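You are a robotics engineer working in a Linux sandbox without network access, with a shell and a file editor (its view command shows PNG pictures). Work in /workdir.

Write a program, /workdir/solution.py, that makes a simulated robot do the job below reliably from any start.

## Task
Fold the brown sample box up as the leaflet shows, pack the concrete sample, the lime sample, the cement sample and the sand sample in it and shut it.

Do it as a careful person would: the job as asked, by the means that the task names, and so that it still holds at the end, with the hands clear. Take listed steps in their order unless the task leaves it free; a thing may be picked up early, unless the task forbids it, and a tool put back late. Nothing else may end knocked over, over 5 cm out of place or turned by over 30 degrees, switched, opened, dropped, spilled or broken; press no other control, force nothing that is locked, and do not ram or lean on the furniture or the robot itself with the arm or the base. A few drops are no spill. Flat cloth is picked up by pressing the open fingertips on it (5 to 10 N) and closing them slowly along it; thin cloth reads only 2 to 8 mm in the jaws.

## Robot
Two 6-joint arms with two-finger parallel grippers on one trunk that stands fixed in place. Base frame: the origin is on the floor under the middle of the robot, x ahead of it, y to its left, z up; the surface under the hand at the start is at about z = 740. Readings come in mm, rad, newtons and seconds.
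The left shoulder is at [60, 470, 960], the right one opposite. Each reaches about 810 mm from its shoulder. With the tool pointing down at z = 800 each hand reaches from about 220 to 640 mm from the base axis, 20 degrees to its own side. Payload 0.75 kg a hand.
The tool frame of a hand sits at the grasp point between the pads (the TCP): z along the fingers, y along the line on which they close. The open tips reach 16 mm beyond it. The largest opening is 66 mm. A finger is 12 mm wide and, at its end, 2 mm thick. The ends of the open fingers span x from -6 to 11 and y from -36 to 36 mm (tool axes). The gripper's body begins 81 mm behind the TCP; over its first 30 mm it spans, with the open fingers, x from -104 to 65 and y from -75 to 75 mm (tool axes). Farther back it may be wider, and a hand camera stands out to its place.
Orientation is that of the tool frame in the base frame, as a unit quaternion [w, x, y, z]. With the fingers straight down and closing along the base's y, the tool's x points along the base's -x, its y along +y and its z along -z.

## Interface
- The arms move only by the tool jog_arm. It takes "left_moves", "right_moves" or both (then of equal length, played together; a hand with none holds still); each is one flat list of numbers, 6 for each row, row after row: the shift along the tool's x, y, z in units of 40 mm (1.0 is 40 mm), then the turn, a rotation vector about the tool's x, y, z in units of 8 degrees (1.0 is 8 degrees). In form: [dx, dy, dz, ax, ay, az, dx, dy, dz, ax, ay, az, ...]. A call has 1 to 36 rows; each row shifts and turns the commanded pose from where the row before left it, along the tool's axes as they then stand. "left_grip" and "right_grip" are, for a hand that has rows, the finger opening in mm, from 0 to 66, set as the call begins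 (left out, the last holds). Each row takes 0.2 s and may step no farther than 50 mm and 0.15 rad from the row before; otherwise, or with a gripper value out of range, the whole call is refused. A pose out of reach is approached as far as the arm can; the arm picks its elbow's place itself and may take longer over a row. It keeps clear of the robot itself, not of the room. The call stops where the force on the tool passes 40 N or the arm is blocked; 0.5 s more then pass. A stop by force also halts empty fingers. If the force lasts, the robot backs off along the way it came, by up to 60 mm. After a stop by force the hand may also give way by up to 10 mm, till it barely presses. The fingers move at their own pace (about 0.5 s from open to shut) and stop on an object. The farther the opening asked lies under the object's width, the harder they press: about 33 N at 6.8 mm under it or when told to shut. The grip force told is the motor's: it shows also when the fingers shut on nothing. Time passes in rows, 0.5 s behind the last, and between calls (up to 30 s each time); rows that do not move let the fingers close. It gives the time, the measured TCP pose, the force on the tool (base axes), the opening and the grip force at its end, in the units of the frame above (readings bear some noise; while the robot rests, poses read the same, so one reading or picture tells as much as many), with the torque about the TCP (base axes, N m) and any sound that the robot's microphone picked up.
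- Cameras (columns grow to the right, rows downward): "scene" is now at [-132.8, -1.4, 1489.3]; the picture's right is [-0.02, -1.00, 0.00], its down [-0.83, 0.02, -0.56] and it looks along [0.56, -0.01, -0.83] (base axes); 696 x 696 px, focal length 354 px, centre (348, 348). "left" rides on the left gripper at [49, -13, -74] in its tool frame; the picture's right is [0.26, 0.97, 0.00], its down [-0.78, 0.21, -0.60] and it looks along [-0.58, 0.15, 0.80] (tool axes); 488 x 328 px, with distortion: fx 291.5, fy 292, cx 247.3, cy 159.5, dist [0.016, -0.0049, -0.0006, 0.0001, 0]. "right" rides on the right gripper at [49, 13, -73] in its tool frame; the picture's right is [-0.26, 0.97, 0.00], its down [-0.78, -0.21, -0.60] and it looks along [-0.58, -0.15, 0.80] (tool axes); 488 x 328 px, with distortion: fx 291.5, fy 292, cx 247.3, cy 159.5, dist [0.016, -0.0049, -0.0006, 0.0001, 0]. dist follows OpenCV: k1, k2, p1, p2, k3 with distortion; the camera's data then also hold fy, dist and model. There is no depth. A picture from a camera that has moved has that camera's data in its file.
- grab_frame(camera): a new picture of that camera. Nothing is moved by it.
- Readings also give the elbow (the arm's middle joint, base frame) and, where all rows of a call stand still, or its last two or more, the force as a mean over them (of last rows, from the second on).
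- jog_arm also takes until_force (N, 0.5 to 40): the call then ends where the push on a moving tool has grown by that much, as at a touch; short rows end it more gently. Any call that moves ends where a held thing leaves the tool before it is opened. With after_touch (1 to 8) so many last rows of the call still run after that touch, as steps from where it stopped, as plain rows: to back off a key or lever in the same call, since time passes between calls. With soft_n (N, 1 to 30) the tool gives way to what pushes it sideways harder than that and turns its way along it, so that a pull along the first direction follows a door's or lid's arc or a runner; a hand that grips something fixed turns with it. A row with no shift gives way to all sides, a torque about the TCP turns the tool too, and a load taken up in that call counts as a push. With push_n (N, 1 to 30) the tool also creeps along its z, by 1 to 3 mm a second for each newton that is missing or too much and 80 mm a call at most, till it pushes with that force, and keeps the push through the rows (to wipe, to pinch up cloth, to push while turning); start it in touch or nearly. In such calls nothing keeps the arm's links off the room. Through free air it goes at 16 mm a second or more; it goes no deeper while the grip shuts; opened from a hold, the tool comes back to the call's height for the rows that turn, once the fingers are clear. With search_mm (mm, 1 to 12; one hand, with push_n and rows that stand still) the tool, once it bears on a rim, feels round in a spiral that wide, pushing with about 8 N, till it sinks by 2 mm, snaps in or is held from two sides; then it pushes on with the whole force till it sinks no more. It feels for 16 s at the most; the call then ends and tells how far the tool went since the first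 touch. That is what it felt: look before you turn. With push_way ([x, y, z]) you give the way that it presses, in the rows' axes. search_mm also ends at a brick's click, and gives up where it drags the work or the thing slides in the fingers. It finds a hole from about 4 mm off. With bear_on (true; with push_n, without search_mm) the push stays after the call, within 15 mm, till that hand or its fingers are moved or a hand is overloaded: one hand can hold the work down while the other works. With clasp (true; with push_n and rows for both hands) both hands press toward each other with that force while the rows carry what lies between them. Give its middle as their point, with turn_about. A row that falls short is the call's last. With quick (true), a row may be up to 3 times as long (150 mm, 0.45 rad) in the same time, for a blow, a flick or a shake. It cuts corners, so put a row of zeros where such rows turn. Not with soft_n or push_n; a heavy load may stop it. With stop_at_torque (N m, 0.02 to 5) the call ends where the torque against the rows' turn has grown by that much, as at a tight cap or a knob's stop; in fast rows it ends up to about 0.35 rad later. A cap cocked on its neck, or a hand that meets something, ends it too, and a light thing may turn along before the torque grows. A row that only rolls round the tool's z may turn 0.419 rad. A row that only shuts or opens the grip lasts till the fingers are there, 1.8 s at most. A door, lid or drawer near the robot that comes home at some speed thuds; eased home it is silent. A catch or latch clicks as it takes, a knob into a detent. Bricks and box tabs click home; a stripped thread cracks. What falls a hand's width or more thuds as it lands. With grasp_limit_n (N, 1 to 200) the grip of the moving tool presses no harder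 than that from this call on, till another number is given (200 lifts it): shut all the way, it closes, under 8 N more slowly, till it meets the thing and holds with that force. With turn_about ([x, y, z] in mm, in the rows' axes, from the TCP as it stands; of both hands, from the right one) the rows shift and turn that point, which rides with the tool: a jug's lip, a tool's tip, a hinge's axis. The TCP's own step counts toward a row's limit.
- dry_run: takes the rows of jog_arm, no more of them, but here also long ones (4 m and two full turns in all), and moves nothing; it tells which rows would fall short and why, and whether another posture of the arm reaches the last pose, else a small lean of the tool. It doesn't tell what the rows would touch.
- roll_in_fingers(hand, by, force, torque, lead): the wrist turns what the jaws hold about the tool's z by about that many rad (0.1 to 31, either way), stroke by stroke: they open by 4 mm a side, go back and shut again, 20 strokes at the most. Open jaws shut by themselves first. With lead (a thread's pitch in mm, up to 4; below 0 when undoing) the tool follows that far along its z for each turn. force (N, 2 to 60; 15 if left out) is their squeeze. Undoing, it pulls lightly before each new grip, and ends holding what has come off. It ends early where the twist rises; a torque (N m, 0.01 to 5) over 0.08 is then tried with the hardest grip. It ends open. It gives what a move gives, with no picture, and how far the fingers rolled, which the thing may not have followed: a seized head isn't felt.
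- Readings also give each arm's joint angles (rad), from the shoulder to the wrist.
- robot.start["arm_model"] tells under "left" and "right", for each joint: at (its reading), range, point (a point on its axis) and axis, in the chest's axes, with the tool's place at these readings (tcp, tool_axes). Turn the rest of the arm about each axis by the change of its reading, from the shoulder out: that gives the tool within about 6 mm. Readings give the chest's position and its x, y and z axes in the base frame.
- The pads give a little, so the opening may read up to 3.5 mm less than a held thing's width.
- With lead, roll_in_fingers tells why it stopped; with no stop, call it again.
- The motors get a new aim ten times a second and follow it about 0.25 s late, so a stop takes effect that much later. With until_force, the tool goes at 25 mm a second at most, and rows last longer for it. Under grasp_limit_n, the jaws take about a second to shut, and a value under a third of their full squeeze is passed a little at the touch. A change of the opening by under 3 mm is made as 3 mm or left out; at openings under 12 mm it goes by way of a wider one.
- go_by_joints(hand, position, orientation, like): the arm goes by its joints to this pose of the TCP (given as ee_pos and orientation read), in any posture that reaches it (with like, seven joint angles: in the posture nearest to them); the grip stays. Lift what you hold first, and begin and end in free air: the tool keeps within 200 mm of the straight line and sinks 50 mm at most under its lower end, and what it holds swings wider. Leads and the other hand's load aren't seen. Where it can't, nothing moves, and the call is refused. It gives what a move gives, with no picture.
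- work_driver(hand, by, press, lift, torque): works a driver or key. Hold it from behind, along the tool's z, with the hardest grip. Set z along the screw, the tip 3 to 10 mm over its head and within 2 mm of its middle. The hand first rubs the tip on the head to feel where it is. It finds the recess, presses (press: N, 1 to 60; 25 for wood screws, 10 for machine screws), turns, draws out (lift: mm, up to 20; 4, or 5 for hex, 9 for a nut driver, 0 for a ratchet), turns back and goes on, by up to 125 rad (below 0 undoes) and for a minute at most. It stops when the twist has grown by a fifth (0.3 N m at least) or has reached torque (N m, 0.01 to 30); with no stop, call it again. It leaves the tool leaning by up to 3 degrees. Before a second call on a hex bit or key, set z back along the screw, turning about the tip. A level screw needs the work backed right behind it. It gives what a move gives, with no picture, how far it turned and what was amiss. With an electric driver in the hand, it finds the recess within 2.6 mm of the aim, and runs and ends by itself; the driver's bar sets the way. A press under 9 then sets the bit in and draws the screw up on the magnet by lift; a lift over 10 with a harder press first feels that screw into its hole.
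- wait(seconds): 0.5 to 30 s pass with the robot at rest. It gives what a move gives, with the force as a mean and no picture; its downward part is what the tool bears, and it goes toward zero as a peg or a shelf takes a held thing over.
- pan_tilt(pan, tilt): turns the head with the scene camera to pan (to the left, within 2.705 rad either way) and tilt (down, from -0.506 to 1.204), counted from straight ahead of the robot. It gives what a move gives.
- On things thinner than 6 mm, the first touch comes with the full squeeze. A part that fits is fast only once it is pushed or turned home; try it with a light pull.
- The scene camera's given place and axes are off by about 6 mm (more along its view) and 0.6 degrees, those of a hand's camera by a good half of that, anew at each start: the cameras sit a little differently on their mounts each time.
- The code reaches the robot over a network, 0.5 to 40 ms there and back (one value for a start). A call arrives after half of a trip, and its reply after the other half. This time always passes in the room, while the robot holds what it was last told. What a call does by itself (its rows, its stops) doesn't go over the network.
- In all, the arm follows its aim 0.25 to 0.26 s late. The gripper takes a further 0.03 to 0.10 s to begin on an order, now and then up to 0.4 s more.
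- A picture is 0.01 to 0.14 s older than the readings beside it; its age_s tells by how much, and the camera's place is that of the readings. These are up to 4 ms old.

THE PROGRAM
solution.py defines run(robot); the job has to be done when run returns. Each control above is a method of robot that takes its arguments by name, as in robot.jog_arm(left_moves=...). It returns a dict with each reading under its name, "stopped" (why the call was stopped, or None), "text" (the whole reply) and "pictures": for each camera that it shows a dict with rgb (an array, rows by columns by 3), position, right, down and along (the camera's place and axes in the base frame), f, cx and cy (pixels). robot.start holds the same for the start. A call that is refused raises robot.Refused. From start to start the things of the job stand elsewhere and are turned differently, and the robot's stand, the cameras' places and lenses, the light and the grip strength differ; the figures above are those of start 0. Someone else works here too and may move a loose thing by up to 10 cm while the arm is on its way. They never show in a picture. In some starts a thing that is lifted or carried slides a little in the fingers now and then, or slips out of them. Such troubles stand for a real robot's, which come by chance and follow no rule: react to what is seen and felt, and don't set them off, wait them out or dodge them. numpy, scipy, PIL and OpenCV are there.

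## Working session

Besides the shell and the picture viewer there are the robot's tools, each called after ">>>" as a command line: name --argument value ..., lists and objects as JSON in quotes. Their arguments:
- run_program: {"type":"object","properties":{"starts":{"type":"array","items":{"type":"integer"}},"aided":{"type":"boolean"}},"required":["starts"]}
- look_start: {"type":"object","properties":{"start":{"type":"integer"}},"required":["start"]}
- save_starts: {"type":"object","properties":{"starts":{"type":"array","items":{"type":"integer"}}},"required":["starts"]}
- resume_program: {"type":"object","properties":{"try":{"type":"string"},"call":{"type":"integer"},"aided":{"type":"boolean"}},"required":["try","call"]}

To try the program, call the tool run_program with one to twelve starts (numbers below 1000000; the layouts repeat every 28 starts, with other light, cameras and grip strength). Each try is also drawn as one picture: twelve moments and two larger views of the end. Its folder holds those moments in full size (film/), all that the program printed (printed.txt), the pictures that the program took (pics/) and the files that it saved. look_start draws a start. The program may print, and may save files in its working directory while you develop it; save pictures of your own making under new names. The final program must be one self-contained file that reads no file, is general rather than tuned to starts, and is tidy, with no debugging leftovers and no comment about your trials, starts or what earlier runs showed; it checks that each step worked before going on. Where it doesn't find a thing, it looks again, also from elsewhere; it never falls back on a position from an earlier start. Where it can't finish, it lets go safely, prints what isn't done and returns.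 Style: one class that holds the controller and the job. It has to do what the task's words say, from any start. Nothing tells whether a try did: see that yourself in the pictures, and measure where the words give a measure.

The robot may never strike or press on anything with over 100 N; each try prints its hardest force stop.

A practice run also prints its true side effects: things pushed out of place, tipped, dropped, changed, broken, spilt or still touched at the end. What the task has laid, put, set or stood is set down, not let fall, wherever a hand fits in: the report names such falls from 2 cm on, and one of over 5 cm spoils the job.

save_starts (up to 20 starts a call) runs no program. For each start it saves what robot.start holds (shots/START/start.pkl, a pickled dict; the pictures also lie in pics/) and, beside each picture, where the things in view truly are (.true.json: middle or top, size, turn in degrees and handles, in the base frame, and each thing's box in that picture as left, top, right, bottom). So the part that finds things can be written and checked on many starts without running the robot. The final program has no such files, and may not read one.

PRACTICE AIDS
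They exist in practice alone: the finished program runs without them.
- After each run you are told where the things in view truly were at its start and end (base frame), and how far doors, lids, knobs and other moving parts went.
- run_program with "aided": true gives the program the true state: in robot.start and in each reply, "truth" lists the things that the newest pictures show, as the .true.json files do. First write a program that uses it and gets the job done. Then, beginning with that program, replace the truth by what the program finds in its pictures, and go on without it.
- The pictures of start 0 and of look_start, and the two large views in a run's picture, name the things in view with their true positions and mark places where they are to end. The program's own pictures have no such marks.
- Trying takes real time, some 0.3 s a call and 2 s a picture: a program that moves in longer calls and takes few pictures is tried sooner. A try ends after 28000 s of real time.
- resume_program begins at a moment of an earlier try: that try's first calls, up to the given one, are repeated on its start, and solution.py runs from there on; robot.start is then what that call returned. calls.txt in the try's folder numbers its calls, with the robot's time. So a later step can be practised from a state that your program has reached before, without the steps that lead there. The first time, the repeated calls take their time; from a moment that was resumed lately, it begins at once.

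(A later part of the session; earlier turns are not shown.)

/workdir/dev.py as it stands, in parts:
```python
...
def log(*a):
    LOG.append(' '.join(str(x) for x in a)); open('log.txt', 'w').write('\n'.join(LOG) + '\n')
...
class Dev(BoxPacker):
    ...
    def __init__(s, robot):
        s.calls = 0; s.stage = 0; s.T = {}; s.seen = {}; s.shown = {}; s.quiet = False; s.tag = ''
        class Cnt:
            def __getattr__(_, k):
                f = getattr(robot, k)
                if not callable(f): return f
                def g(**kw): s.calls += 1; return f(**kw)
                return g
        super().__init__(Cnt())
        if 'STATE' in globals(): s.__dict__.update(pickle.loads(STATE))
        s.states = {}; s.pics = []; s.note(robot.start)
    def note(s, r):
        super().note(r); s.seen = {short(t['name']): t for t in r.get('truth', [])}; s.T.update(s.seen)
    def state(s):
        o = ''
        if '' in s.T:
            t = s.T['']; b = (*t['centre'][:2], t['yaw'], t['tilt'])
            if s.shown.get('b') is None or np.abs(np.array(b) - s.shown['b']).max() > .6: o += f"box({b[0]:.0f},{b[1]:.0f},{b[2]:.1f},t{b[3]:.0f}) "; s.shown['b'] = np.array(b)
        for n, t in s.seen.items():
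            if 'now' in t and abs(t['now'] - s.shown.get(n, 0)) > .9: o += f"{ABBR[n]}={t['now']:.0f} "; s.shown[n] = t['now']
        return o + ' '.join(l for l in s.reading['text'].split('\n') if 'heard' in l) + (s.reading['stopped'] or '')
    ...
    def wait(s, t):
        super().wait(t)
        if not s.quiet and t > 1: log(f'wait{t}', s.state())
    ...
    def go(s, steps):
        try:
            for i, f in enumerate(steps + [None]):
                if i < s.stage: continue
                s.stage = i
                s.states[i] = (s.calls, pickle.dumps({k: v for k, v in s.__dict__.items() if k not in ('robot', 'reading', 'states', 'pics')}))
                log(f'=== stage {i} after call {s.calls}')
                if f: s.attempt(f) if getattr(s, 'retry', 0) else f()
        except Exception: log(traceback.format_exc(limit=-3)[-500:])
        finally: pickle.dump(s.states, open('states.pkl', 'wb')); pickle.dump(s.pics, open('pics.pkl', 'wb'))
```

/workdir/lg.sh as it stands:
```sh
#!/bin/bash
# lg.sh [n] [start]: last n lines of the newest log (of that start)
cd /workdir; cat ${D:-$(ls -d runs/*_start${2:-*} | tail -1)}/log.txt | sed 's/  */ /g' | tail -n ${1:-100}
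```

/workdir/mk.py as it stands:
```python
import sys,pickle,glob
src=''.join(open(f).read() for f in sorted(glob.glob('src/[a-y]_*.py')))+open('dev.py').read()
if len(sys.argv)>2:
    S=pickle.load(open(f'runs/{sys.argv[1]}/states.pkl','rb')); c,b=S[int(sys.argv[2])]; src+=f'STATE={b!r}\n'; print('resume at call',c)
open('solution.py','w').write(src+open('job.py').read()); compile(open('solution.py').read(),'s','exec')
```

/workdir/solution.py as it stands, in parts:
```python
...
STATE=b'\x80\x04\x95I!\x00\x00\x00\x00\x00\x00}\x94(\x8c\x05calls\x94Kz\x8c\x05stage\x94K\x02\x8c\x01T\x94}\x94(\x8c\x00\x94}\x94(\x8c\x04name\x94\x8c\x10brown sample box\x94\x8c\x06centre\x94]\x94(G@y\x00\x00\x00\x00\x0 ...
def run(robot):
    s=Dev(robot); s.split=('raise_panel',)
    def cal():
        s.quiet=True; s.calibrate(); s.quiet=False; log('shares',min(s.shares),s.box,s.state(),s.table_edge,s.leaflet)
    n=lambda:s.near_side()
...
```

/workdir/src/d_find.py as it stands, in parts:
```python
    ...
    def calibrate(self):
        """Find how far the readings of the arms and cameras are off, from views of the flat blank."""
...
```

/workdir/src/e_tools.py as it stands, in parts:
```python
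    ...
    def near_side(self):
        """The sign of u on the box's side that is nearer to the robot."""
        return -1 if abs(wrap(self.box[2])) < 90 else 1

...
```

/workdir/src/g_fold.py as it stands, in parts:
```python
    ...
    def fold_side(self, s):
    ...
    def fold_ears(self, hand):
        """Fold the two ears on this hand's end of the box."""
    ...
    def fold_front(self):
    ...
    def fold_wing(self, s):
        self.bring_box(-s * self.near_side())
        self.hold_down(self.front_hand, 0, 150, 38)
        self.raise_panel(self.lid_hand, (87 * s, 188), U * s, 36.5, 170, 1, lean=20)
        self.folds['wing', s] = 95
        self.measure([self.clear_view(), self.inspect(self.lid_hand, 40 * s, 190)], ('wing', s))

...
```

```bash
cd /workdir && cat src/e_tools.py src/g_fold.py src/x_run.py
```

```text
    # ---------------------------------------------------------------- working on the box

    def aim(self, point, axes, offset=TIP, force=ZERO):
        """An aim given in the box frame."""
        return self.at(*point), self.box_axes() @ axes, np.array(offset, float), self.box_axes() @ force

    def point_of(self, hand):
        """Where the tool's aimed point truly is."""
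        tcp, axes = self.true_pose(hand)
        return tcp + axes @ self.aimed[hand][2]

    def own_side(self, hand):
        """The direction in the box frame that points to the hand's own side."""
        return -V if hand == self.front_hand else V

    def near_side(self):
        """The sign of u on the box's side that is nearer to the robot."""
        return -1 if abs(wrap(self.box[2])) < 90 else 1

    def least_lean(self, hand, aims_at, lean=0, reach=REACH):
        """The least lean, from this one on, at which the hand reaches all of aims_at(lean)."""
        while lean < 46 and max(self.stretch(hand, aim) for aim in aims_at(lean)) > reach:
            lean += 2
        return lean

    def come_down(self, hand, aim, width):
        """Go to an aim in free air from above."""
        self.travel({hand: aim}, {hand: width})
        self.move({hand: aim})
        self.settle(hand)

    def hold_down(self, hand, u, v, lean, force=18):
        """Keep the box in place with the shut fingertips of one hand."""
        def press(lean, z=CARD, force=0):
            return self.aim((u, v, z), leaning(towards, lean), (8, 0, 16), -UP * force)

        self.park(*(set(HANDS) - {hand}))
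        for inwards in np.arange(0, 1, .1):
            towards = unit(self.own_side(hand) + U * self.near_side() * inwards)
            if self.stretch(hand, press(44)) < REACH - 20:
                break
        lean = self.least_lean(hand, lambda lean: [press(lean)], lean, REACH - 20)
        self.come_down(hand, press(lean, 20), 0)
        self.move({hand: [press(lean, CARD + 1), press(lean, CARD, force)]}, step=8)
        self.holding_down = hand, self.aimed[hand]
        self.track([self.look('scene')])

    def braced(self, force):
        """The holding hand's aim, with this force in the box frame besides its press."""
        hand, (point, axes, offset, press) = self.holding_down
        return {hand: (point, axes, offset, press + self.box_axes() @ force)}

    def lift_off(self, *hands):
        """Ease off sideways first, so that nothing is flung or dragged, then lift the hands."""
        paths = {}
        for hand in hands:
            point, axes, offset, force = self.aimed[hand]
            rest = np.r_[self.point_of(hand)[:2], point[2]], axes, offset
            paths[hand] = [(*rest, force * UP), (*rest, ZERO), self.above((*rest, ZERO), point[2] - TABLE + 25)]
        self.move(paths, step=15)
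        if self.holding_down and self.holding_down[0] in hands:
            self.holding_down = None

    def clear_view(self):
        """Let go of the box, park both hands and take a scene picture."""
        if self.holding_down:
            self.lift_off(self.holding_down[0])
        self.park(*HANDS)
        return self.look('scene')

    def inspect(self, hand, u, v, bearing=None, elevation=56, distance=250):
        """A picture of a place on the box from a hand's camera, by default from the hand's own side."""
        bearing = self.box[2] + (90 * self.own_side(hand)[1] if bearing is None else bearing)
        for lower in range(0, 31, 3):
            aim = self.viewing_aim(hand, self.at(u, v, 20), bearing, elevation - lower, distance + 5 * lower)
            if self.stretch(hand, aim) < REACH:
                break
        self.travel({hand: aim}, {hand: OPEN}, height=min(aim[0][2] - TABLE, 110))
        self.wait(.5)
        return self.look(hand)

    def disagreement(self, views, options):
        """For each option (box pose, folds): the area in mm2 on which it is at odds with the views."""
        wrong = np.zeros(len(options))
        frames = [panel_frames(*option) for option in options]
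        for view in views:
            points = np.vstack([on_panels(frame, RIM_PANEL[::4], RIM[::4, :3]) for frame in frames])
            size = np.array(view['card'].shape[::-1])
            low, high = (np.clip(bound(project(view, points), 0), 0, size - 1).astype(int) for bound in (np.min, np.max))
            stride = 1 if view['camera'] == 'scene' else 3
            pixels = np.mgrid[low[0]:high[0]:stride, low[1]:high[1]:stride].reshape(2, -1).T
            card = np.clip(view['card'][pixels[:, 1], pixels[:, 0]] * 1.3 - .15, 0, 1)
            pixels, card = pixels[np.isfinite(card)], card[np.isfinite(card)]
            area = (stride * np.linalg.norm(self.at(0, 0, 0) - view['eye']) / view['focal'][0]) ** 2
            wrong += [abs(shows_card(view, frame, pixels) - card).sum() * area for frame in frames]
        return wrong

    def measure(self, views, *names):
        """Find the angles of these folds, which may be far from what is expected of them."""
        for name in names:
            angles = np.r_[self.folds.get(name, 0), np.arange(0, 121, 15)]
            wrong = self.disagreement(views, [(self.box, {**self.folds, name: angle}) for angle in angles])
            self.folds[name] = angles[np.argmin(wrong + 2 * abs(angles - angles[0]))]
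        return self.track(views, names)

    def locate_box(self, view):
        """Find the box anew, also if it has been pushed away."""
        if self.track([view], shift=6) > .8:
            return
        if not any(angle > 20 for angle in self.folds.values()):
            share = self.find_blank(view)
        else:
            for span, twist in ((80, 24), (40, 12), (20, 6), (10, 3)):
                poses = [self.box + np.multiply(step, [span, span, twist]) for step in np.array([*np.ndindex(3, 3, 3)]) - 1]
                self.box = poses[self.disagreement([view], [(pose, self.folds) for pose in poses]).argmin()]
            share = self.track([view], shift=10, radii=(20, 12, 6, 3))
        if share < .5:
            raise RuntimeError('the box is not where it can be made out')

    def working_pose(self, side=0):
        """Where the box should lie for work on its near (-1) or far (1) side, or on its middle (0):
        the least and the greatest x, and y and yaw."""
        yaw = 0 if self.near_side() < 0 else 180
        y = 65 * SIDE[self.front_hand]
        needed = np.array([[u, y + v * cos_sin(yaw)[0], TABLE + z] for v in (-150, 0, 150, 280)
                           for u, z in ((150, 0), (208, 80))]) - (0 if side > 0 else 30 * U)
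        high = next((x for x in range(440, 300, -4) if self.leaflet_gap(needed + x * U).min() > 12), 300)
        low = max(394, self.table_edge + (152 if side < 0 else 95))
        if low + 12 > high:
            low, high = (high - 12, high) if side > 0 else (low, low + 12)
        return low, high, y, yaw

    def bring_box(self, side=0):
        """Slide the box to where the next fold has room."""
        for _ in range(5):
            self.locate_box(self.clear_view())
            low, high, y, yaw = self.working_pose(side)
            if low - 2 <= self.box[0] <= high + 2 and abs(self.box[1] - y) < 15 and abs(wrap(self.box[2] - yaw)) < 4:
                if not self.clear_space(self.box):
                    return
                continue
            goal = np.array([low + 6, y, self.box[2] + wrap(yaw - self.box[2])])
            if not self.clear_space(goal):
                self.slide_box(goal)
        raise RuntimeError('the box does not stay where it is put')

    def slide_box(self, goal, press=6., friction=.5):
        """Slide the box to a pose with one hand on its floor and one on its lid."""
        start = self.box.copy()
        spots = {self.front_hand: -10 * V, self.lid_hand: 190 * V}

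        def touch(hand, pose, z=CARD, force=ZERO):
            def leaned(lean):
                return point, turn(np.cross(UP, SHOULDER[hand] - point), lean) @ upright, TIP, force

            axes = turn(UP, pose[2])
            point = np.array([*pose[:2], TABLE + z]) + axes @ spots[hand]
            upright = leaning(axes @ U * self.near_side(), 0)
            return leaned(self.least_lean(hand, lambda lean: [leaned(lean)], 10, REACH - 25))

        def both(pose, z=CARD + 1, force=0., pull=0.):
            ways = {hand: touch(hand, goal)[0] - touch(hand, start)[0] for hand in HANDS}
            return {hand: touch(hand, pose, z, unit(ways[hand] + 1e-6) * pull - UP * force) for hand in HANDS}

        self.travel(both(start), dict.fromkeys(HANDS, 0))
        self.move(both(start, 20))
        self.settle(*HANDS)
        self.move(both(start), step=8)
        self.move(both(start, force=press))
        way = [both(start + (goal - start) * t, force=press, pull=press * friction) for t in np.linspace(0, 1, 6)]
        self.move({hand: [aims[hand] for aims in way] for hand in HANDS}, step=8)
        for _ in range(6):
            misses = {hand: (way[-1][hand][0] - self.point_of(hand)) * (U + V) for hand in HANDS}
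            if max(map(np.linalg.norm, misses.values())) < 4:
                break
            self.move({hand: (*self.aimed[hand][:3], self.aimed[hand][3] + miss / max(np.linalg.norm(miss), 4))
                       for hand, miss in misses.items()}, force_step=.4)
        self.lift_off(*HANDS)
        self.box = goal

    # ---------------------------------------------------------------- folding

    def raise_panel(self, hand, hinge, outwards, width, top, dwell, lean=0, opening=OPEN, push=6.):
        """Lift a flat panel by its edge with one open finger, get under it, and bend it over to
        `top` degrees for `dwell` seconds, so that it springs back to the angle wanted."""
        hinge, radius = np.array([*hinge, 0.]), width - 13
        towards = np.cross(UP, outwards)
        towards *= np.sign(towards @ self.box_axes().T @ (SHOULDER[hand] - self.at(*hinge)))

        def finger(out, z, pull=0., lift=0., lean=None):
            lean = leaned if lean is None else lean
            axes = leaning(towards, lean, outwards, 12)
            offset = (2.5 + min(5.5, .55 * lean), opening / 2 * np.sign(axes[:, 1] @ outwards), 16)
            return self.aim(hinge + outwards * out + UP * z, axes, offset, UP * lift - outwards * pull)

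        def under(angle, share):
            (c, s), force = cos_sin(angle), share * 300 * np.radians(.45 * angle + 7) / radius
            return finger(radius * c + 2 * s, radius * s - 2 * c + 1.5, force * s, force * c)

        leaned = self.least_lean(hand, lambda lean: [finger(width + 10, 0, lean=lean), finger(-radius, 10, lean=lean)], lean)
        self.come_down(hand, finger(width + 5, 12), opening)
        self.move({hand: [finger(width + 5, -1), finger(width + 5, -1, 0, -4)]}, step=6)
        self.move({hand: finger(width, -1, push, -1), **self.braced(outwards * push / 2)}, step=2, force_step=2)
        lifts = [(c * width, s * width - 1, c * push + 2 * s, 2 * c - s * push) for c, s in map(cos_sin, range(5, 41, 5))]
        self.move({hand: [finger(*lift) for lift in lifts]}, step=2)
        self.move({hand: [finger(width + 5, width * .45), finger(width + 5, 0), finger(width - 3, 0, 1)],
                   **self.braced(ZERO)}, step=6)
        self.move({hand: [under(angle, .7) for angle in np.arange(15, top - 5, 15)] + [under(top, 1)]}, step=5)
        self.wait(dwell)
        self.move({hand: [under(angle, 0) for angle in np.arange(top - 15, 59, -15)]
                   + [finger(width * .7 + 8, radius), finger(width * .7 + 8, 90)]}, step=12)

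    def fold_side(self, s):
        self.bring_box(-s * self.near_side())
        self.hold_down(self.lid_hand, -50 * s, 10, 38)
        self.raise_panel(self.front_hand, (91.5 * s, 0), U * s, 44, 142, 30)
        self.folds['side', s] = 82
        self.measure([self.clear_view(), self.inspect(self.front_hand, 40 * s, -20)], ('side', s))
        if self.folds['side', s] < 68:
            raise RuntimeError('a side has not come up')

    def fold_ear(self, hand, s):
        """Swing an ear of a side in with the open fingers, then pinch it against the side to crease it."""
        along, outwards = self.own_side(hand), U * s
        name = ('front ear' if hand == self.front_hand else 'back ear', s)

        def finger(out, ahead, width, tilt=0, z=12, lean=None):
            axes = leaning(along, leaned if lean is None else lean, outwards, tilt)
            return self.aim(outwards * (91.5 + out) + along * (68.2 + ahead) + UP * z, axes,
                            (2.5, width / 2 * np.sign(axes[:, 1] @ outwards), 16))

        def swung(angle, radius, width, tilt=0):
            c, s = cos_sin(angle)
            return finger(2 * c - radius * s, radius * c + 7 * s, width, tilt)

        leaned = self.least_lean(hand, lambda lean: [finger(22, 44, OPEN, 8, lean=lean), finger(-25, -30, -OPEN, lean=lean),
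                                                     finger(4, -30, 15, lean=lean)], 22)
        self.come_down(hand, finger(24, 44, OPEN, 8), OPEN)
        self.move({hand: [swung(angle, 43, OPEN, 8) for angle in range(0, 81, 20)]}, step=8)
        self.move({hand: [finger(-42, 64, OPEN, 4), finger(-20, 64, -OPEN)]}, step=20)
        self.move({hand: [swung(angle, 41, -OPEN) for angle in (40, 60, 80, 100, 120, 135)]}, step=8)
        self.move({hand: finger(-11, -27, -14)}, {hand: 14}, step=12)
        self.wait(4)
        self.move({hand: finger(-30, -24, -56)}, {hand: 56}, step=12)
        self.move({hand: [finger(-38, 12, -56), finger(-38, 20, -56, z=90)]}, step=20)
        self.folds[name] = 90
        return name

    def fold_ears(self, hand):
        """Fold the two ears on this hand's end of the box."""
        self.bring_box()
        if hand == self.front_hand:
            self.hold_down(self.lid_hand, 0, 100, 38, 12)
        else:
            self.hold_down(self.front_hand, 0, -50, 40, 12)
        kind = 'front ear' if hand == self.front_hand else 'back ear'
        names = [self.fold_ear(hand, s) for s in (1, -1) if self.folds.get((kind, s), 0) < 55]
        views = [self.clear_view(), self.inspect(hand, 0, 80 * self.own_side(hand)[1])]
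        self.measure(views, *names)
        self.track(views, [('side', 1), ('side', -1)])
        if min(self.folds[name] for name in names) < 55:
            raise RuntimeError('an ear is not folded in')

    def front_finger(self, v, z, width, tilt, push=0., lift=0.):
        """An aim on the box's middle line for the front hand, whose fingers close along v. It is for
        the inner face of the outer finger at this opening, or of the inner finger if that is negative."""
        axes = leaning(U * self.near_side(), 0, -V, tilt)
        return self.aim((0, v, z), axes, (2.5, -width / 2 * np.sign(axes[1, 1]), 16), V * push + UP * lift)

    def loosen_front(self, push=6.5):
        """Push the front panels up by their edge until they buckle: the edge then stays off the table."""
        hand, edge, finger = self.front_hand, -162.7, self.front_finger
        self.come_down(hand, finger(edge - 5, 12, OPEN, 15), OPEN)
        self.move({hand: [finger(edge - 5, -1, OPEN, 15), finger(edge - 5, -1, OPEN, 15, 0, -4)]}, step=6)
        self.move({hand: finger(edge, -1, OPEN, 15, push, -1), **self.braced(-V * push / 2)}, step=2, force_step=2)
        path = []
        for bend in range(2, 21, 2):
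            out, z = sum(length * cos_sin(bend * share) for length, share in ((43, 1), (6.7, 1.85), (41.4, 2.6)))
            c, s = cos_sin(1.8 * bend)
            path.append(finger(-70 - out, z - 1, OPEN, 15, push * c + .7 * s, .7 * c - push * s))
        self.move({hand: path}, step=2, force_step=9)
        self.move({hand: [finger(edge + 10, 75, OPEN, 15), finger(edge - 15, 60, OPEN, 15)], **self.braced(ZERO)}, step=10)

    def curl_front(self):
        """Get under the front panels and roll them up and over the ears, then pinch the double wall."""
        hand, edge, finger = self.front_hand, -162.7, self.front_finger

        def swung(angle, radius, tilt):
            c, s = cos_sin(angle)
            return finger(-71.6 - radius * c, radius * s, -4, tilt, s, c)

        def curled(wall, top, inner, force, tilt, width=-4):
            total = wall + top + inner
            out, z = 43 * cos_sin(wall) + 6.7 * cos_sin(wall + top) + 31 * cos_sin(total) + 1.5 * cos_sin(total - 90)
            return finger(-71.6 - out, CARD / 2 + z, width, tilt, *force * cos_sin(total)[::-1])

        self.move({hand: [finger(edge - 10, 30, -4, 35), finger(edge - 10, 12, -4, 35)]}, {hand: 0}, step=12)
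        self.settle(hand)
        self.move({hand: [finger(edge - 8, 2, -4, 35), finger(edge + 10, 2, -4, 35, 2)]}, step=6)
        self.move({hand: [swung(10, 80, 35), swung(20, 78, 35), swung(30, 78, 35), swung(45, 78, 30)]}, step=6)
        self.move({hand: [curled(50, 28, 8, 1, 25), curled(60, 35, 10, 1, 20), curled(72, 45, 15, 1.5, 15),
                          curled(80, 60, 23, 2, 10)]}, step=4)
        for width in (16, 40):
            self.move({hand: curled(80, 60, 23, 2, 10, -width - 4)}, {hand: width}, step=4)
        self.move({hand: [curled(84, 75, 35, 2.5, 5, -44), curled(85, 85, 55, 3, 0, -44)]}, step=4)
        self.move({hand: finger(-60, 14, 0, 0, 0, -2)}, {hand: 30}, step=4)
        for width in (26, 22, 19, 16, 13, 10, 7, 4):
            self.move({hand: finger(min(width / 2 - 71, -63), 8, 0, 0, 0, -4)}, {hand: width}, step=4, rows=2)
        self.move({hand: finger(-68, 8, 0, 0, 0, -15)}, rows=2)
        for limit in (15, 8, 4):
            self.move({hand: self.aimed[hand]}, {hand: 0}, rows=4, grasp_limit_n=limit)
        self.move({hand: finger(-68, 8, 0, 0)}, {hand: 24}, rows=3, grasp_limit_n=200)
        self.move({hand: finger(-68, 80, 0, 0)}, step=15)

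    def click_front(self):
        """Press the top of the double wall until its tabs click into the floor."""
        hand = self.front_hand

        def press(z, force=0):
            return self.aim((0, -66, z), leaning(-V, 0), TIP, -UP * force)

        self.come_down(hand, press(58), 40)
        self.move({hand: press(47)}, step=5)
        for force in (5, 10, 15, 22, 28):
            self.move({hand: press(46, force)}, rows=2)
        self.move({hand: [press(47), press(90)]})

    def fold_front(self):
        self.bring_box()
        self.hold_down(self.lid_hand, 0, 55, 44)
        self.loosen_front()
        self.track([self.look('scene')])
        self.curl_front()
        self.folds.update({'front wall': 90, 'wall top': 90, 'inner wall': 90})
        self.locate_box(self.clear_view())
        self.click_front()

    def fold_wing(self, s):
        self.bring_box(-s * self.near_side())
        self.hold_down(self.front_hand, 0, 150, 38)
        self.raise_panel(self.lid_hand, (87 * s, 188), U * s, 36.5, 170, 1, lean=20)
        self.folds['wing', s] = 95
        self.measure([self.clear_view(), self.inspect(self.lid_hand, 40 * s, 190)], ('wing', s))

    def fold_flap(self):
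        self.bring_box()
        self.hold_down(self.front_hand, 35 * self.near_side(), 165, 40)
        self.raise_panel(self.lid_hand, (-35 * self.near_side(), 247.8), V, 34.2, 115, 1, opening=44)
        self.folds['flap'] = 60
        self.measure([self.clear_view(), self.inspect(self.lid_hand, 0, 230, elevation=75)], 'flap')

    # ---------------------------------------------------------------- the job

    def recover(self):
        """After a mishap: set down what is held, let go, lift the hands and park them."""
        if self.in_hand:
            self.put_down(self.in_hand)
        self.holding_down = self.in_hand = None
        for hand in HANDS:
            tcp, axes = self.true_pose(hand)
            here = tcp + axes @ TIP, axes, TIP, ZERO
            if here[0][2] < TABLE + 100:
                width = self.reading[hand + '_width']
                self.aimed[hand] = here
                self.move({hand: here}, {hand: min(width + 10, OPEN) if width > 3 else 0}, rows=3, grasp_limit_n=200)
                self.move({hand: self.above(here, 120)}, step=15)
        for hand in HANDS:
            tcp, axes = self.read_pose(hand)
            self.note(self.robot.go_by_joints(hand=hand, position=tcp.tolist(), like=self.reading[hand + '_joint angles'],
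                                              orientation=np.roll(Rotation.from_matrix(axes).as_quat(), 1).tolist()))
            self.take_command(hand, tcp, axes)
        self.park(*HANDS)

    def put_down(self, hand):
        """Lower a held sample straight down until it stands."""
        if self.reading[hand + '_width'] < 25:
            return
        point, axes, offset, _ = self.aimed[hand]
        try:
            self.move({hand: (np.r_[point[:2], TABLE + 20], axes, offset, ZERO)}, step=5, until_force=20)
        except RuntimeError:
            pass

    def attempt(self, step, tries=4):
        """Do a step, and do it again if it goes wrong."""
        for left in reversed(range(tries)):
            try:
                return step()
            except (RuntimeError, self.robot.Refused):
                self.recover()
                if not left:
                    raise
```

```bash
cd /workdir && cat src/f_carry.py; cat mock.py; cat tmp/load.py; cat mont.py
```

```text
    # ---------------------------------------------------------------- the samples

    def see_samples(self, view):
        """Update the places of all samples; one that is not seen is looked for with a hand's camera."""
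        for name in SAMPLES:
            place = self.find_sample(view, name)
            if place is not None:
                place = self.find_sample(view, name, place, 15)
            self.samples[name] = self.search_sample(name) if place is None else place

    def search_sample(self, name):
        for hand in HANDS:
            for x, y in ((400, 100), (450, 320), (350, 320)):
                target = np.array([x, SIDE[hand] * y, TABLE])
                self.travel({hand: self.viewing_aim(hand, target, self.bearing(hand, target), 55, 330)}, {hand: OPEN})
                self.wait(.5)
                place = self.find_sample(self.look(hand), name, target, 180)
                if place is not None:
                    self.park(hand)
                    return place
            self.park(hand)
        raise RuntimeError(f'the {name} is not to be seen')

    @staticmethod
    def in_box_frame(pose, place):
        return (turn(UP, pose[2]).T @ np.r_[place[:2] - pose[:2], 0])[:2]

    def in_the_way(self, place, goal, margin=0):
        """Whether a sample at this place would be met by the box on its way to a pose, or by the hands there."""
        areas = [(self.box + (goal - self.box) * t, 170, -200, 320) for t in np.linspace(0, 1, 5)]
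        for pose, half, front, back in areas + [(goal, 215, -255, 335), (goal, 80, -325, 335)]:
            u, v = self.in_box_frame(pose, place)
            if abs(u) < half + margin and front - margin < v < back + margin:
                return True
        return False

    def clear_space(self, goal):
        """Set aside the samples that are in the way of folding the box at this pose. Tells if there were any."""
        self.see_samples(self.look('scene'))
        names = [name for name in SAMPLES if self.in_the_way(self.samples[name], goal)]
        for name in sorted(names, key=lambda name: -abs(self.samples[name][1])):
            self.set_aside(name, goal)
        return bool(names)

    def set_aside(self, name, goal):
        """Move a sample to the nearest free spot that is within easy reach and out of the way."""
        place = self.samples[name]
        hand = HANDS[int(place[1] < 0)]
        spots = table_grid(np.arange(max(280, self.table_edge + 50), 620, 15), SIDE[hand] * np.arange(200, 505, 15))
        spots = [spot for spot in spots.reshape(-1, 3)
                 if not self.in_the_way(spot, goal, 22) and self.leaflet_gap(spot[None])[0] > 90
                 and np.linalg.norm((spot - SHOULDER[hand])[:2]) < 550
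                 and all(np.linalg.norm(spot[:2] - other[:2]) > 95 for key, other in self.samples.items() if key != name)]
        if not spots:
            raise RuntimeError(f'there is no room to set the {name} aside')
        self.carry(hand, name, min(spots, key=lambda spot: np.linalg.norm(spot[:2] - place[:2])), range(0, 360, 15), 42)

    @staticmethod
    def grip_aim(place, bearing, lean):
        """The aim for gripping a sample that stands on this point."""
        return place + 19 * UP, leaning(np.r_[cos_sin(bearing), 0], lean), TIP - 7 * UP, ZERO

    def plan_carry(self, hand, name, source, goal, goal_bearings):
        """The hand's lean, and its bearings for taking a sample and for setting it down."""
        walls = on_panels(panel_frames(self.box, self.folds), RIM_PANEL, RIM[:, :3])
        things = [(wall, 3) for wall in walls[walls[:, 2] > TABLE + 25][::2]]
        things += [(np.r_[place[:2], TABLE + 30], 38 if key == CONCRETE else 24)
                   for key, place in self.samples.items() if key != name]
        centres, radii = (np.array(part) for part in zip(*things))

        def cost(place, bearing, lean, width):
            aim = self.grip_aim(place, bearing, lean)
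            q = self.joints_for(hand, aim)
            if q is None or abs(q[5]) > 2.7 or q[4] < .3 or self.stretch(hand, self.above(aim)) > REACH - 10:
                return np.inf
            fingers = aim[0] + (np.vstack([finger_cloud(width), HAND_BODY[hand][::5]]) - aim[2]) @ aim[1].T
            gap = (np.linalg.norm(fingers[:, None] - centres, axis=2) - radii).min()
            room = self.clearance(hand, aim, width)
            return (abs(wrap(bearing - self.bearing(hand, place))) / 10 + abs(lean) / 2
                    + 40 * max(abs(q[3]) - 1.2, 0)
                    + 3 * max(15 - gap, 0) + 5 * max(25 - room, 0))

        bearings = self.samples[name][2] + np.array([0, 180]) if name == CONCRETE else range(0, 360, 15)
        plans = []
        for lean in range(-24, 49, 8):
            take = min((cost(source, bearing, lean, OPEN), bearing) for bearing in bearings)
            put = min((cost(goal, bearing, lean, 52), bearing) for bearing in goal_bearings)
            plans.append((take[0] + put[0], lean, take[1], put[1]))
        if np.isinf(min(plans)[0]):
            raise RuntimeError(f'the {name} is out of reach')
        return min(plans)[1:]

    def carry(self, hand, name, goal, goal_bearings, height):
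        """Take a sample, carry it with its foot at this height, and set it down on the goal."""
        def backed(aim, distance):
            return aim[0] - aim[1][:, 2] * distance, *aim[1:]

        self.park(*(set(HANDS) - {hand}))
        for _ in range(3):
            expected = self.samples[name]
            lean, bearing, goal_bearing = self.plan_carry(hand, name, np.r_[expected[:2], TABLE], goal, goal_bearings)
            over = backed(self.grip_aim(np.r_[expected[:2], TABLE], bearing, lean), 80)
            self.travel({hand: over}, {hand: OPEN})
            self.move({hand: over})
            self.wait(.5)
            place = self.find_sample(self.look(hand), name, expected, 50)
            if place is None:
                raise RuntimeError(f'the {name} is no longer where it was')
            self.samples[name] = place
            if np.linalg.norm(place[:2] - expected[:2]) < 12:
                break
        if name == CONCRETE:
            bearing += wrap(2 * (place[2] - bearing)) / 2
        take, put = self.grip_aim(np.r_[place[:2], TABLE], bearing, lean), self.grip_aim(goal, goal_bearing, lean)
        self.move({hand: backed(take, 35)})
        self.settle(hand)
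        self.move({hand: take}, step=10)
        self.move({hand: take}, {hand: 0}, rows=6, grasp_limit_n=20)
        width = self.reading[hand + '_width']
        if abs(width - (BLOCK[1] if name == CONCRETE else 2 * JAR_RADIUS) + 1.5) > 4.5:
            raise RuntimeError(f'the {name} is not in the fingers')
        self.in_hand = hand
        self.move({hand: self.above(take, height + 19)}, step=15)
        self.travel({hand: put}, height=height + 19, step=25)
        self.settle(hand)
        if self.reading[hand + '_width'] < width - 6:
            self.in_hand = None
            raise RuntimeError(f'the {name} has slipped out')
        self.move({hand: (put[0] + 14 * UP, *put[1:])}, step=10)
        self.settle(hand)
        self.move({hand: (*put[:3], -UP)}, step=4)
        self.move({hand: self.aimed[hand]}, {hand: width + 10}, rows=3, grasp_limit_n=200)
        self.in_hand = None
        self.move({hand: self.above(put, 80)}, step=15)
        self.samples[name] = np.r_[goal[:2], goal_bearing]

    def packed(self, name):
        u, v = self.in_box_frame(self.box, self.samples[name])
        return abs(u) < 58 and -33 < v < 43

    def pack(self):
        """Set the samples in two rows, each hand filling the row on its own side, the block first."""
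        self.locate_box(view := self.clear_view())
        self.see_samples(view)
        while loose := [name for name in SAMPLES if not self.packed(name)]:
            name = loose[0]
            hand = HANDS[int(self.samples[name][1] < self.at(0, 50, 0)[1])]
            taken = [self.in_box_frame(self.box, self.samples[key]) for key in SAMPLES if key not in loose]
            rows = (-21, 27) if name == CONCRETE else (-23, 33)
            cells = [(u * self.near_side(), v) for v in rows[::1 if hand == self.front_hand else -1] for u in (37, -40)]
            free = [cell for cell in cells if all(np.linalg.norm(other - cell) > 35 for other in taken)]
            if not free:
                raise RuntimeError(f'there is no room in the box for the {name}')
            if np.linalg.norm(self.samples[name][:2] - SHOULDER[hand][:2]) > 620:
                self.set_aside(name, self.box)
            bearings = self.box[2] + np.array([0, 180] if name == CONCRETE else [90, 270])
            self.carry(hand, name, self.at(*free[0], CARD), bearings, 64)
            self.locate_box(view := self.clear_view())
            self.see_samples(view)
            if not self.packed(name):
                raise RuntimeError(f'the {name} does not stand in the box')

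"""offline stand-in: perfect arms, flat-colour pictures of what the program believes"""
import sys,pickle,json,glob,os,io,contextlib
os.chdir('/workdir/tmp'); G={}; exec(open('/workdir/solution.py').read(),G); globals().update({k:v for k,v in G.items() if not k.startswith('__')})
def truth(n):
    T={}
    for f in glob.glob(f'/workdir/shots/{n}/pics/*.true.json'):
        t=json.load(open(f)); t=t if isinstance(t,list) else t['things']; T.update({x['name']:x for x in t})
    return T
class Mock:
    class Refused(Exception): pass
    def __init__(s,n):
        s.start=pickle.load(open(f'/workdir/shots/{n}/start.pkl','rb')); s.T=truth(n); s.t=0; s.b=None; s.n=n
        s.r={k:v for k,v in s.start.items() if k not in('pictures','arm_model')}; s.r['text']=''
        b=G['BoxPacker'](s); s.pose=dict(b.commanded); s.mount=b.mount; s.calls=0
    def reply(s):
        for h,(p,R) in s.pose.items():
            q=arm_joints(h,p,R); assert q is not None,('unreach',h,p); k=-SIDE[h]; x,y,z,w=Rotation.from_matrix(R).as_quat()
            s.r.update({h+'_ee_pos':list(p),h+'_orientation':[w,x,y,z],h+'_joint angles':[k*q[0],q[1],0,q[2],k*q[3],q[4],k*q[5]]})
        s.r['clock']=s.t; s.calls+=1; return dict(s.r)
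    def jog_arm(s,**k):
        for h in HANDS:
            if h+'_moves' not in k: assert h+'_grip' not in k; continue
            M=np.reshape(k[h+'_moves'],(-1,6)); assert len(M)<=36; p,R=s.pose[h]
            for m in M:
                assert np.linalg.norm(m[:3])*40<=50 and np.radians(np.linalg.norm(m[3:])*8)<=.15
                p=p+R@m[:3]*40; R=R@spin(np.radians(m[3:]*8))
            s.pose[h]=p,R
            if h+'_grip' in k: assert 0<=k[h+'_grip']<=66; s.r[h+'_width']=max(k[h+'_grip'],getattr(s,'held',0))
        s.t+=len(M)*.2+.5; return s.reply()
    def wait(s,seconds): assert .5<=seconds<=30; s.t+=seconds; return s.reply()
    def pan_tilt(s,pan,tilt): return s.reply()
    def go_by_joints(s,hand,position,orientation,like=None):
        w,x,y,z=orientation; s.pose[hand]=np.array(position),Rotation.from_quat([x,y,z,w]).as_matrix(); return s.reply()
    def grab_frame(s,camera):
        c=dict(s.start['pictures'][camera])
        if camera!='scene':
            p,R=s.pose[camera]; c['position']=p+R@s.mount[camera][0]; A=R@s.mount[camera][1]; c.update(right=A[:,0],down=A[:,1],along=A[:,2]); c.pop('dist',0)
        v=dict(eye=c['position'],axes=G['BoxPacker'].axes_of(c),focal=np.array([c['f'],c.get('fy',c['f'])]),centre=np.array([c['cx'],c['cy']])-.5)
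        H,W=c['rgb'].shape[:2]; px=np.stack(np.meshgrid(np.arange(W),np.arange(H)),-1).reshape(-1,2).astype(float); t=s.T['brown sample box']
        im=np.full((H*W,3),140,np.uint8); P=on_level(v,px,0); im[(P[:,0]>640)&(P[:,0]<1100)&(abs(P[:,1])<210)]=200
        im[shows_card(v,panel_frames([*t['centre'][:2],t['yaw']],{}),px)]=(155,135,108); c['rgb']=im.reshape(H,W,3)
        return {'pictures':{camera:c},'text':'','stopped':None}
def blind(M):
    D=G['Dev']; T=M.T; t=T['brown sample box']; pos={k:np.array([*T[k]['centre'][:2],T[k]['yaw']%180]) for k in SAMPLES if k in T}
    for k in SAMPLES: pos.setdefault(k,np.array([560.,400*(-1 if k[0]=='c' else 1),0]))
    def cal(s):
        s.box=np.array([*t['centre'][:2],t['yaw']]); s.shares=[1]; s.front_hand,s.lid_hand=HANDS[::s.near_side()]
        e,l=EDGE.get(M.n,225),{1:535,3:590,9:580,2:620,22:630}.get(M.n,650); s.table_edge=e; s.leaflet=(np.array([l,0,740.]),V,220); s.park(*HANDS)
    D.calibrate=cal; D.look=lambda s,c:{'camera':c}; D.track=lambda s,*a,**k:1; D.measure=lambda s,*a,**k:1
    D.find_sample=lambda s,v,k,*a,**kw:s.samples.get(k,pos[k]).copy()
    oc=G['BoxPacker'].carry
    def carry(s,h,k,*a): M.held=39 if k==CONCRETE else 45.5; oc(s,h,k,*a); M.held=0
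    D.carry=carry; of=G['BoxPacker'].command_for
    def cf(s,h,a):
        s.at_=getattr(s,'at_',{}); s.at_[h]=a; s.n_=getattr(s,'n_',0)+1
        if s.leaflet and s.n_%3==0 and len(s.at_)==2:
            w={x:M.r[x+'_width'] for x in HANDS}; c=s.clearance(h,a,w[h]); P={x:s.at_[x][0]+(np.vstack([HAND_BODY[x],finger_cloud(w[x])])-s.at_[x][2])@s.at_[x][1].T for x in HANDS}
            d=cKDTree(P['left']).query(P['right'])[0].min() if np.linalg.norm(s.at_['left'][0]-s.at_['right'][0])<350 else 999
            key=f'{s.stage}{s.tag}'
            q=s.joints_for(h,a)
            if q is not None and (q[4]<.2 or abs(q[3])>1.6): M.warn[key+' q4']=f'{q[4]:.2f}/{q[3]:.1f}'
            if c<10: M.warn[key+' room']=min(M.warn.get(key+' room',99),round(c))
            if d<10: M.warn[key+' hands']=min(M.warn.get(key+' hands',99),round(d))
        return of(s,h,a)
    D.command_for=cf; M.warn={}; return M
from scipy.spatial import cKDTree
EDGE={5:265,10:275,13:322,15:280,16:258,18:255,20:236,21:254,23:280,25:255,26:277}
G['log']=lambda *a:G['LOG'].append(' '.join(str(x) for x in a))
if __name__=='__main__':
    for n in map(int,sys.argv[1:]):
        G['LOG'].clear(); M=blind(Mock(n)); G['run'](M); print(n,f't={M.t:.0f}',M.warn,'\n'.join(G['LOG'][-int(os.environ.get('N',12)):]))
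import sys,pickle,json,time,glob; sys.path.insert(0,'/workdir')
exec(''.join(open(f).read() for f in sorted(glob.glob('/workdir/src/[a-y]_*.py'))))
np.set_printoptions(precision=2,suppress=True,linewidth=200)
class Fake:
    def __init__(s,n): s.start=pickle.load(open(f'/workdir/shots/{n}/start.pkl','rb'))
def truth(n):
    T={}
    for f in glob.glob(f'/workdir/shots/{n}/pics/*.true.json'):
        t=json.load(open(f)); t=t if isinstance(t,list) else t['things']; T.update({x['name']:x for x in t})
    return T
import sys,glob
from PIL import Image, ImageDraw
def mont(files,out,cols=3,scale=1.0,rot=False,crop=None):
    ims=[]
    for f in files:
        im=Image.open(f).convert('RGB')
        if crop: im=im.crop(crop)
        if rot: im=im.rotate(180)
        if scale!=1: im=im.resize((int(im.width*scale),int(im.height*scale)),Image.LANCZOS)
        ImageDraw.Draw(im).text((3,3),f.split('/')[-1],fill=(255,0,0))
        ims.append(im)
    w=max(i.width for i in ims);h=max(i.height for i in ims)
    W=Image.new('RGB',(w*min(cols,len(ims)),h*((len(ims)+cols-1)//cols)))
    for i,im in enumerate(ims): W.paste(im,(w*(i%cols),h*(i//cols)))
    W.save(out)
if __name__=='__main__':
    import argparse
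    a=argparse.ArgumentParser();a.add_argument('f',nargs='+');a.add_argument('-o',default='/workdir/tmp/m.png');a.add_argument('-c',type=int,default=3);a.add_argument('-s',type=float,default=1);a.add_argument('-r',action='store_true');a.add_argument('-k',type=int,nargs=4)
    a=a.parse_args(); mont(a.f,a.o,a.c,a.s,a.r,a.k)
```

```bash
cd /workdir && python3 - <<'E'
s=open('dev.py').read()
s=s.replace("""        super().__init__(Cnt())
        if 'STATE' in globals(): s.__dict__.update(pickle.loads(STATE))
        s.states = {}; s.pics = []; s.note(robot.start)
""","""        if 'STATE' in globals():
            s.robot = Cnt(); s.reading = {}; s.__dict__.update(pickle.loads(STATE)); s.pics = []
            if 'clock' not in s.reading: s.reading = {'text': '', 'stopped': None}; s.wait(.5)
        else: super().__init__(Cnt()); s.note(robot.start)
        s.states = {}; s.pics = []
""")
s=s.replace("pickle.dumps({k: v for k, v in s.__dict__.items() if k not in ('robot', 'reading', 'states', 'pics')})","pickle.dumps({**{k: v for k, v in s.__dict__.items() if k not in ('robot', 'reading', 'states', 'pics', 'split')}, 'reading': {k: v for k, v in s.reading.items() if k not in ('pictures', 'truth', 'arm_model')}})")
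open('dev.py','w').write(s)
E
cat > job.py <<'E'
def run(robot):
    s=Dev(robot); s.split=('raise_panel',)
    def cal():
        s.quiet=True; s.calibrate(); s.quiet=False; log('shares',min(s.shares),s.box,s.state(),s.table_edge,s.leaflet)
    n=lambda:s.near_side()
    s.go([cal,s.bring_box,lambda:(s.fold_side(n()),setattr(s,"split",())),lambda:s.fold_side(-n()),lambda:s.fold_ears(s.front_hand),lambda:s.fold_ears(s.lid_hand),
          lambda:(setattr(s,'split',('loosen_front','curl_front')),s.fold_front()),lambda:s.fold_wing(n()),lambda:s.fold_wing(-n()),s.fold_flap,s.pack])
E
python3 mk.py 033_start17 2
```

```text
resume at call 122
```

>>> resume_program --try "033_start17" --call 122 --aided true

```text
start 17: the program ran to its end; ended at 344 s after 51 calls; force stops 0; side effects: none; picture: runs/035_start17/film.png
truly, at the start (base frame, mm): brown sample box middle [391.0, 48.0, 741.0], turned 176.0 degrees; concrete sample middle [378.0, -331.0, 754.0], turned 176.0 degrees; brown sample box inside top [391.0, 46.0, 743.0], turned 176.0 degrees; lime sample middle [557.0, 234.0, 756.0], turned 34.0 degrees; cement sample middle [508.0, -288.0, 756.0], turned -67.0 degrees; sand sample middle [570.0, 377.0, 756.0], turned -175.0 degrees; brown sample box lid middle [377.0, -133.0, 741.0], turned to 0.0 degrees (shut 90.0, open 0.0); brown sample box lid flap middle [371.0, -216.0, 741.0], turned to 0.0 degrees (shut 90.0, open 0.0); brown sample box wall top middle [400.0, 166.0, 741.0], turned to -0.0 degrees (shut 90.0, open 0.0); brown sample box inner wall middle [402.0, 190.0, 741.0], turned to 0.0 degrees (shut 90.0, open 0.0); brown sample box front wall middle [398.0, 141.0, 741.0], turned to -0.0 degrees (shut 90.0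, open 0.0); brown sample box left lid wing middle [480.0, -143.0, 741.0], turned to 0.0 degrees (shut 90.0, open 0.0); brown sample box right front ear middle [285.0, 152.0, 741.0], turned to -0.0 degrees (shut 90.0, open 0.0); brown sample box right lid wing middle [274.0, -128.0, 741.0], turned to 0.0 degrees (shut 90.0, open 0.0); brown sample box back wall middle [384.0, -45.0, 741.0], turned to -0.0 degrees (shut 90.0, open 0.0); brown sample box left front ear middle [511.0, 135.0, 741.0], turned to -0.0 degrees (shut 90.0, open 0.0)
truly, at the end (base frame, mm): brown sample box middle [403.0, 54.0, 741.0], turned 177.0 degrees; concrete sample middle [378.0, -331.0, 754.0], turned 176.0 degrees; brown sample box inside top [403.0, 53.0, 743.0], turned 177.0 degrees; lime sample middle [485.0, 423.0, 756.0], turned 64.0 degrees; cement sample middle [508.0, -288.0, 756.0], turned -67.0 degrees; sand sample middle [570.0, 377.0, 756.0], turned -175.0 degrees; brown sample box right front ear middle [301.0, 156.0, 756.0], turned to 0.0 degrees (shut 90.0, open 0.0); brown sample box wall top middle [410.0, 172.0, 742.0], turned to -0.0 degrees (shut 90.0, open 0.0); brown sample box inner wall middle [411.0, 197.0, 742.0], turned to -0.0 degrees (shut 90.0, open 0.0); brown sample box front wall middle [408.0, 147.0, 742.0], turned to 0.3 degrees (shut 90.0, open 0.0); brown sample box right side middle [295.0, 61.0, 756.0], turned to 42.1 degrees (shut 90.0, open 0.0); brown sample box left front ear middle [521.0, 143.0, 742.0], turned to 0.3 degrees (shut 90.0, open 0.0); brown sample box left side middle [516.0, 48.0, 742.0], turned to 0.3 degrees (shut 90.0, open 0.0); brown sample box right back ear middle [290.0, -32.0, 756.0], turned to 0.1 degrees (shut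 90.0, open 0.0); brown sample box back wall middle [397.0, -39.0, 742.0], turned to 0.1 degrees (shut 90.0, open 0.0); brown sample box left back ear middle [510.0, -45.0, 742.0], turned to 0.2 degrees (shut 90.0, open 0.0)
truly, parts that move: brown sample box lid turns from 90 (shut) to 0 (open) degrees: 0 at the start, 0 to 0 on the way, 0 at the end; brown sample box lid flap turns from 90 (shut) to 0 (open) degrees: 0 at the start, 0 to 0.1 on the way, 0.1 at the end; brown sample box wall top turns from 90 (shut) to 0 (open) degrees: -0 at the start, -0 to -0 on the way, -0 at the end; brown sample box inner wall turns from 90 (shut) to 0 (open) degrees: 0 at the start, 0 to 0 on the way, -0 at the end; brown sample box front wall turns from 90 (shut) to 0 (open) degrees: -0 at the start, -0 to 0.3 on the way, 0.3 at the end; brown sample box left lid wing turns from 90 (shut) to 0 (open) degrees: 0 at the start, 0 to 0.1 on the way, 0.1 at the end; brown sample box right front ear turns from 90 (shut) to 0 (open) degrees: -0 at the start, -0 to -0 on the way, 0 at the end; brown sample box right lid wing turns from 90 (shut) to 0 (open) degrees: 0 at the start, 0 to 0 on the way, 0 at the end
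```

```bash
cd /workdir && ./lg.sh 70; grep -n "def raise_panel" -A45 lib2.py | head -5; grep -n "^def \|    def " lib2.py lib1.py | head -80
```

```text
=== stage 2 after call 123
track ['scene'] 1.00 [406.5 65. 177.5] 
[264] hold_down r(-52,12,3)e(-2,2,0)w0F(-2,-7,20) 
track ['scene'] 0.99 [406.4 64.6 177.5] 
[273] raise_panel l(139,0,2)e(-2,0,3) 
[274] raise_panel l(140,0,0)e(-1,0,1)F(2,-4,6) 
[275] raise_panel l(132,-1,0)e(-3,-1,1)F(14,-4,2) r(-54,14,1)e(-3,5,-1)w0F(-11,-8,18) box(402,62,177.0,t0) 
[276] raise_panel l(131,-1,1)e(-4,-1,-2)F(13,0,-6) box(403,62,177.0,t0) S+=2 
[277] raise_panel l(131,-1,5)e(-4,-1,-2)F(12,0,-7) box(403,62,176.0,t0) S+=6 
[278] raise_panel l(130,-1,8)e(-4,-1,-3)F(12,0,-7) S+=10 
[279] raise_panel l(129,-1,11)e(-3,-1,-3)F(12,1,-8) S+=15 
[280] raise_panel l(128,-1,15)e(-3,-1,-3)F(12,0,-7) S+=20 
[281] raise_panel l(126,-2,19)e(-3,-2,-2)F(12,0,-5) S+=26 
[282] raise_panel l(124,-1,23)e(-3,-1,-1)F(12,0,-3) box(403,61,176.0,t0) S+=32 
[282] raise_panel l(121,-1,28)e(-4,-1,0)F(11,0,-2) S+=40 
[284] raise_panel l(140,0,21)e(0,0,1) r(-54,15,3)e(-4,6,0)w0F(-1,-4,20) S+=15 
[285] raise_panel l(140,1,3)e(0,1,3) r(-54,15,1)e(-4,6,-2)w0F(-1,-3,22) 
[286] raise_panel l(128,0,3)e(-4,0,3)F(4,-8,2) r(-54,15,1)e(-4,6,-2)w0F(0,-3,20) 
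[287] raise_panel l(127,1,7)e(5,1,0)F(4,-5,-3) S+=22 
[288] raise_panel l(125,2,13)e(5,2,-2)F(4,-2,-7) S+=30 
[289] raise_panel l(118,2,22)e(3,2,0)F(7,-1,-5) box(403,61,177.0,t0) S+=44 
[290] raise_panel l(103,3,32)e(-5,3,5)F(4,4,-4) S+=67 
[291] raise_panel l(89,0,37)e(-12,0,6)F(7,-2,-3) S+=90 
[292] raise_panel l(75,-5,39)e(-19,-5,7)F(9,-5,0) box(403,61,176.0,t0) S+=110 
[293] raise_panel l(57,-13,37)e(-29,-13,5)F(8,-6,2) S+=56 
[294] raise_panel l(54,-11,33)e(-24,-11,3)F(11,-6,2) 
[294] raise_panel l(52,-11,26)e(-19,-11,1)F(10,-6,2) box(404,61,176.0,t0) 
[295] raise_panel l(46,-11,20)e(-22,-11,-2)F(12,-6,4) 
wait30 box(405,59,177.0,t0) 
[327] raise_panel l(76,1,26)e(1,1,-2) 
[328] raise_panel l(81,1,31)e(-1,1,0) 
[329] raise_panel l(90,-1,32)e(1,-1,-1) 
[329] raise_panel l(98,0,32)e(0,0,0) 
[330] raise_panel l(104,0,29)e(-1,0,0) S+=50 
[331] raise_panel l(131,0,31)e(1,0,0) S+=42 
[333] raise_panel l(131,1,91)e(1,1,1) 
[335] lift_off r(-55,19,23)e(1,2,-5)w0 box(403,54,177.0,t0) 
track ['scene', 'left'] 1.00 [408.9 56.1 176.5] ('side', 1)=44 
: s.attempt(f) if getattr(s, 'retry', 0) else f()
 ~^^
 File "solution.py", line 1377, in <lambda>
 s.go([cal,s.bring_box,lambda:(s.fold_side(n()),setattr(s,"split",())),lambda:s.fold_side(-n()),lambda:s.fold_ears(s.front_hand),lambda:s.fold_ears(s.lid_hand),
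 ~~~~~~~~~~~^^^^^
 File "solution.py", line 1119, in fold_side
 raise RuntimeError('a side has not come up')
RuntimeError: a side has not come up

lib2.py:2:def rot(ax,deg): return Rot.from_rotvec(unit(ax)*np.radians(deg)).as_matrix()
lib2.py:3:def lean(t,b,n=None,a=0):
lib2.py:6:def cs(a): return np.cos(np.radians(a)),np.sin(np.radians(a))
lib2.py:8:    def __init__(s,robot):
lib2.py:11:            def __getattr__(_,k):
lib2.py:14:                def g(**kw): s.calls+=1; return f(**kw)
lib2.py:18:    def mark(s):
lib2.py:21:    def go(s,stages):
lib2.py:28:    def W(s,tip,R,off=(2.5,0,16),F=(0,0,0)): return s.P(*tip),s.Rb@R,np.array(off,float),s.Rb@np.array(F,float)
lib2.py:29:    def sh(s,h): return s.Rb.T@(SH[h]-s.o)
lib2.py:30:    def reach(s,h,w): return np.linalg.norm(w[0]-w[1]@(w[2]+[0,0,199.8])-SH[h])
lib2.py:31:    def wait(s,t):
lib2.py:33:    def rise(s,h,z=110):
lib2.py:35:    def park(s,h):
lib2.py:38:    def hold(s,h,u,v,b=35,f=18,t=None):
lib2.py:47:    def release(s):
lib2.py:50:    def holdF(s,F):
lib2.py:52:    def fold(s,h,name,c,n,w,top,dwell,k,a=12,fend=0,r=None,bmin=0,push=5):
lib2.py:54:        def T(d,z,fn=0,fz=0):
lib2.py:64:        def A(g,f):
lib2.py:73:    def ear(s,h,su,sv,dwell,width=15,z=12,bmin=22):
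lib2.py:75:        def T(d,l,z,w,a=0):
lib2.py:87:    def front(s,h):
lib2.py:89:        def T(v,z,w,a,fv=0,fz=0):
lib2.py:118:    def aim(s,h,w):
lib2.py:121:    def mv(s,**kw):
lib2.py:135:def boxpts(lo,hi,d=12):
lib2.py:138:def body(h):
lib2.py:142:def cloud(h,w):
lib2.py:145:def _carry(s,h,name,to,yaw=None,zc=70):
lib2.py:149:    def G(p,z,y):
lib1.py:5:def log(*a):
lib1.py:8:    def __init__(s,robot):
lib1.py:16:    def wp(s,tip,z,y,off=(2.5,0,16),F=(0,0,0)):
lib1.py:18:    def aim(s,h,w):
lib1.py:25:    def mv(s,step=30,turn=0.1,tag='',n=1,df=3,**kw):
lib1.py:40:    def tip(s,h):
lib1.py:42:    def show(s,hs,tag=''):
lib1.py:48:    def pic(s,c):
lib1.py:50:    def save(s): pickle.dump(s.log,open('log.pkl','wb')); pickle.dump(s.data,open('data.pkl','wb'))
```

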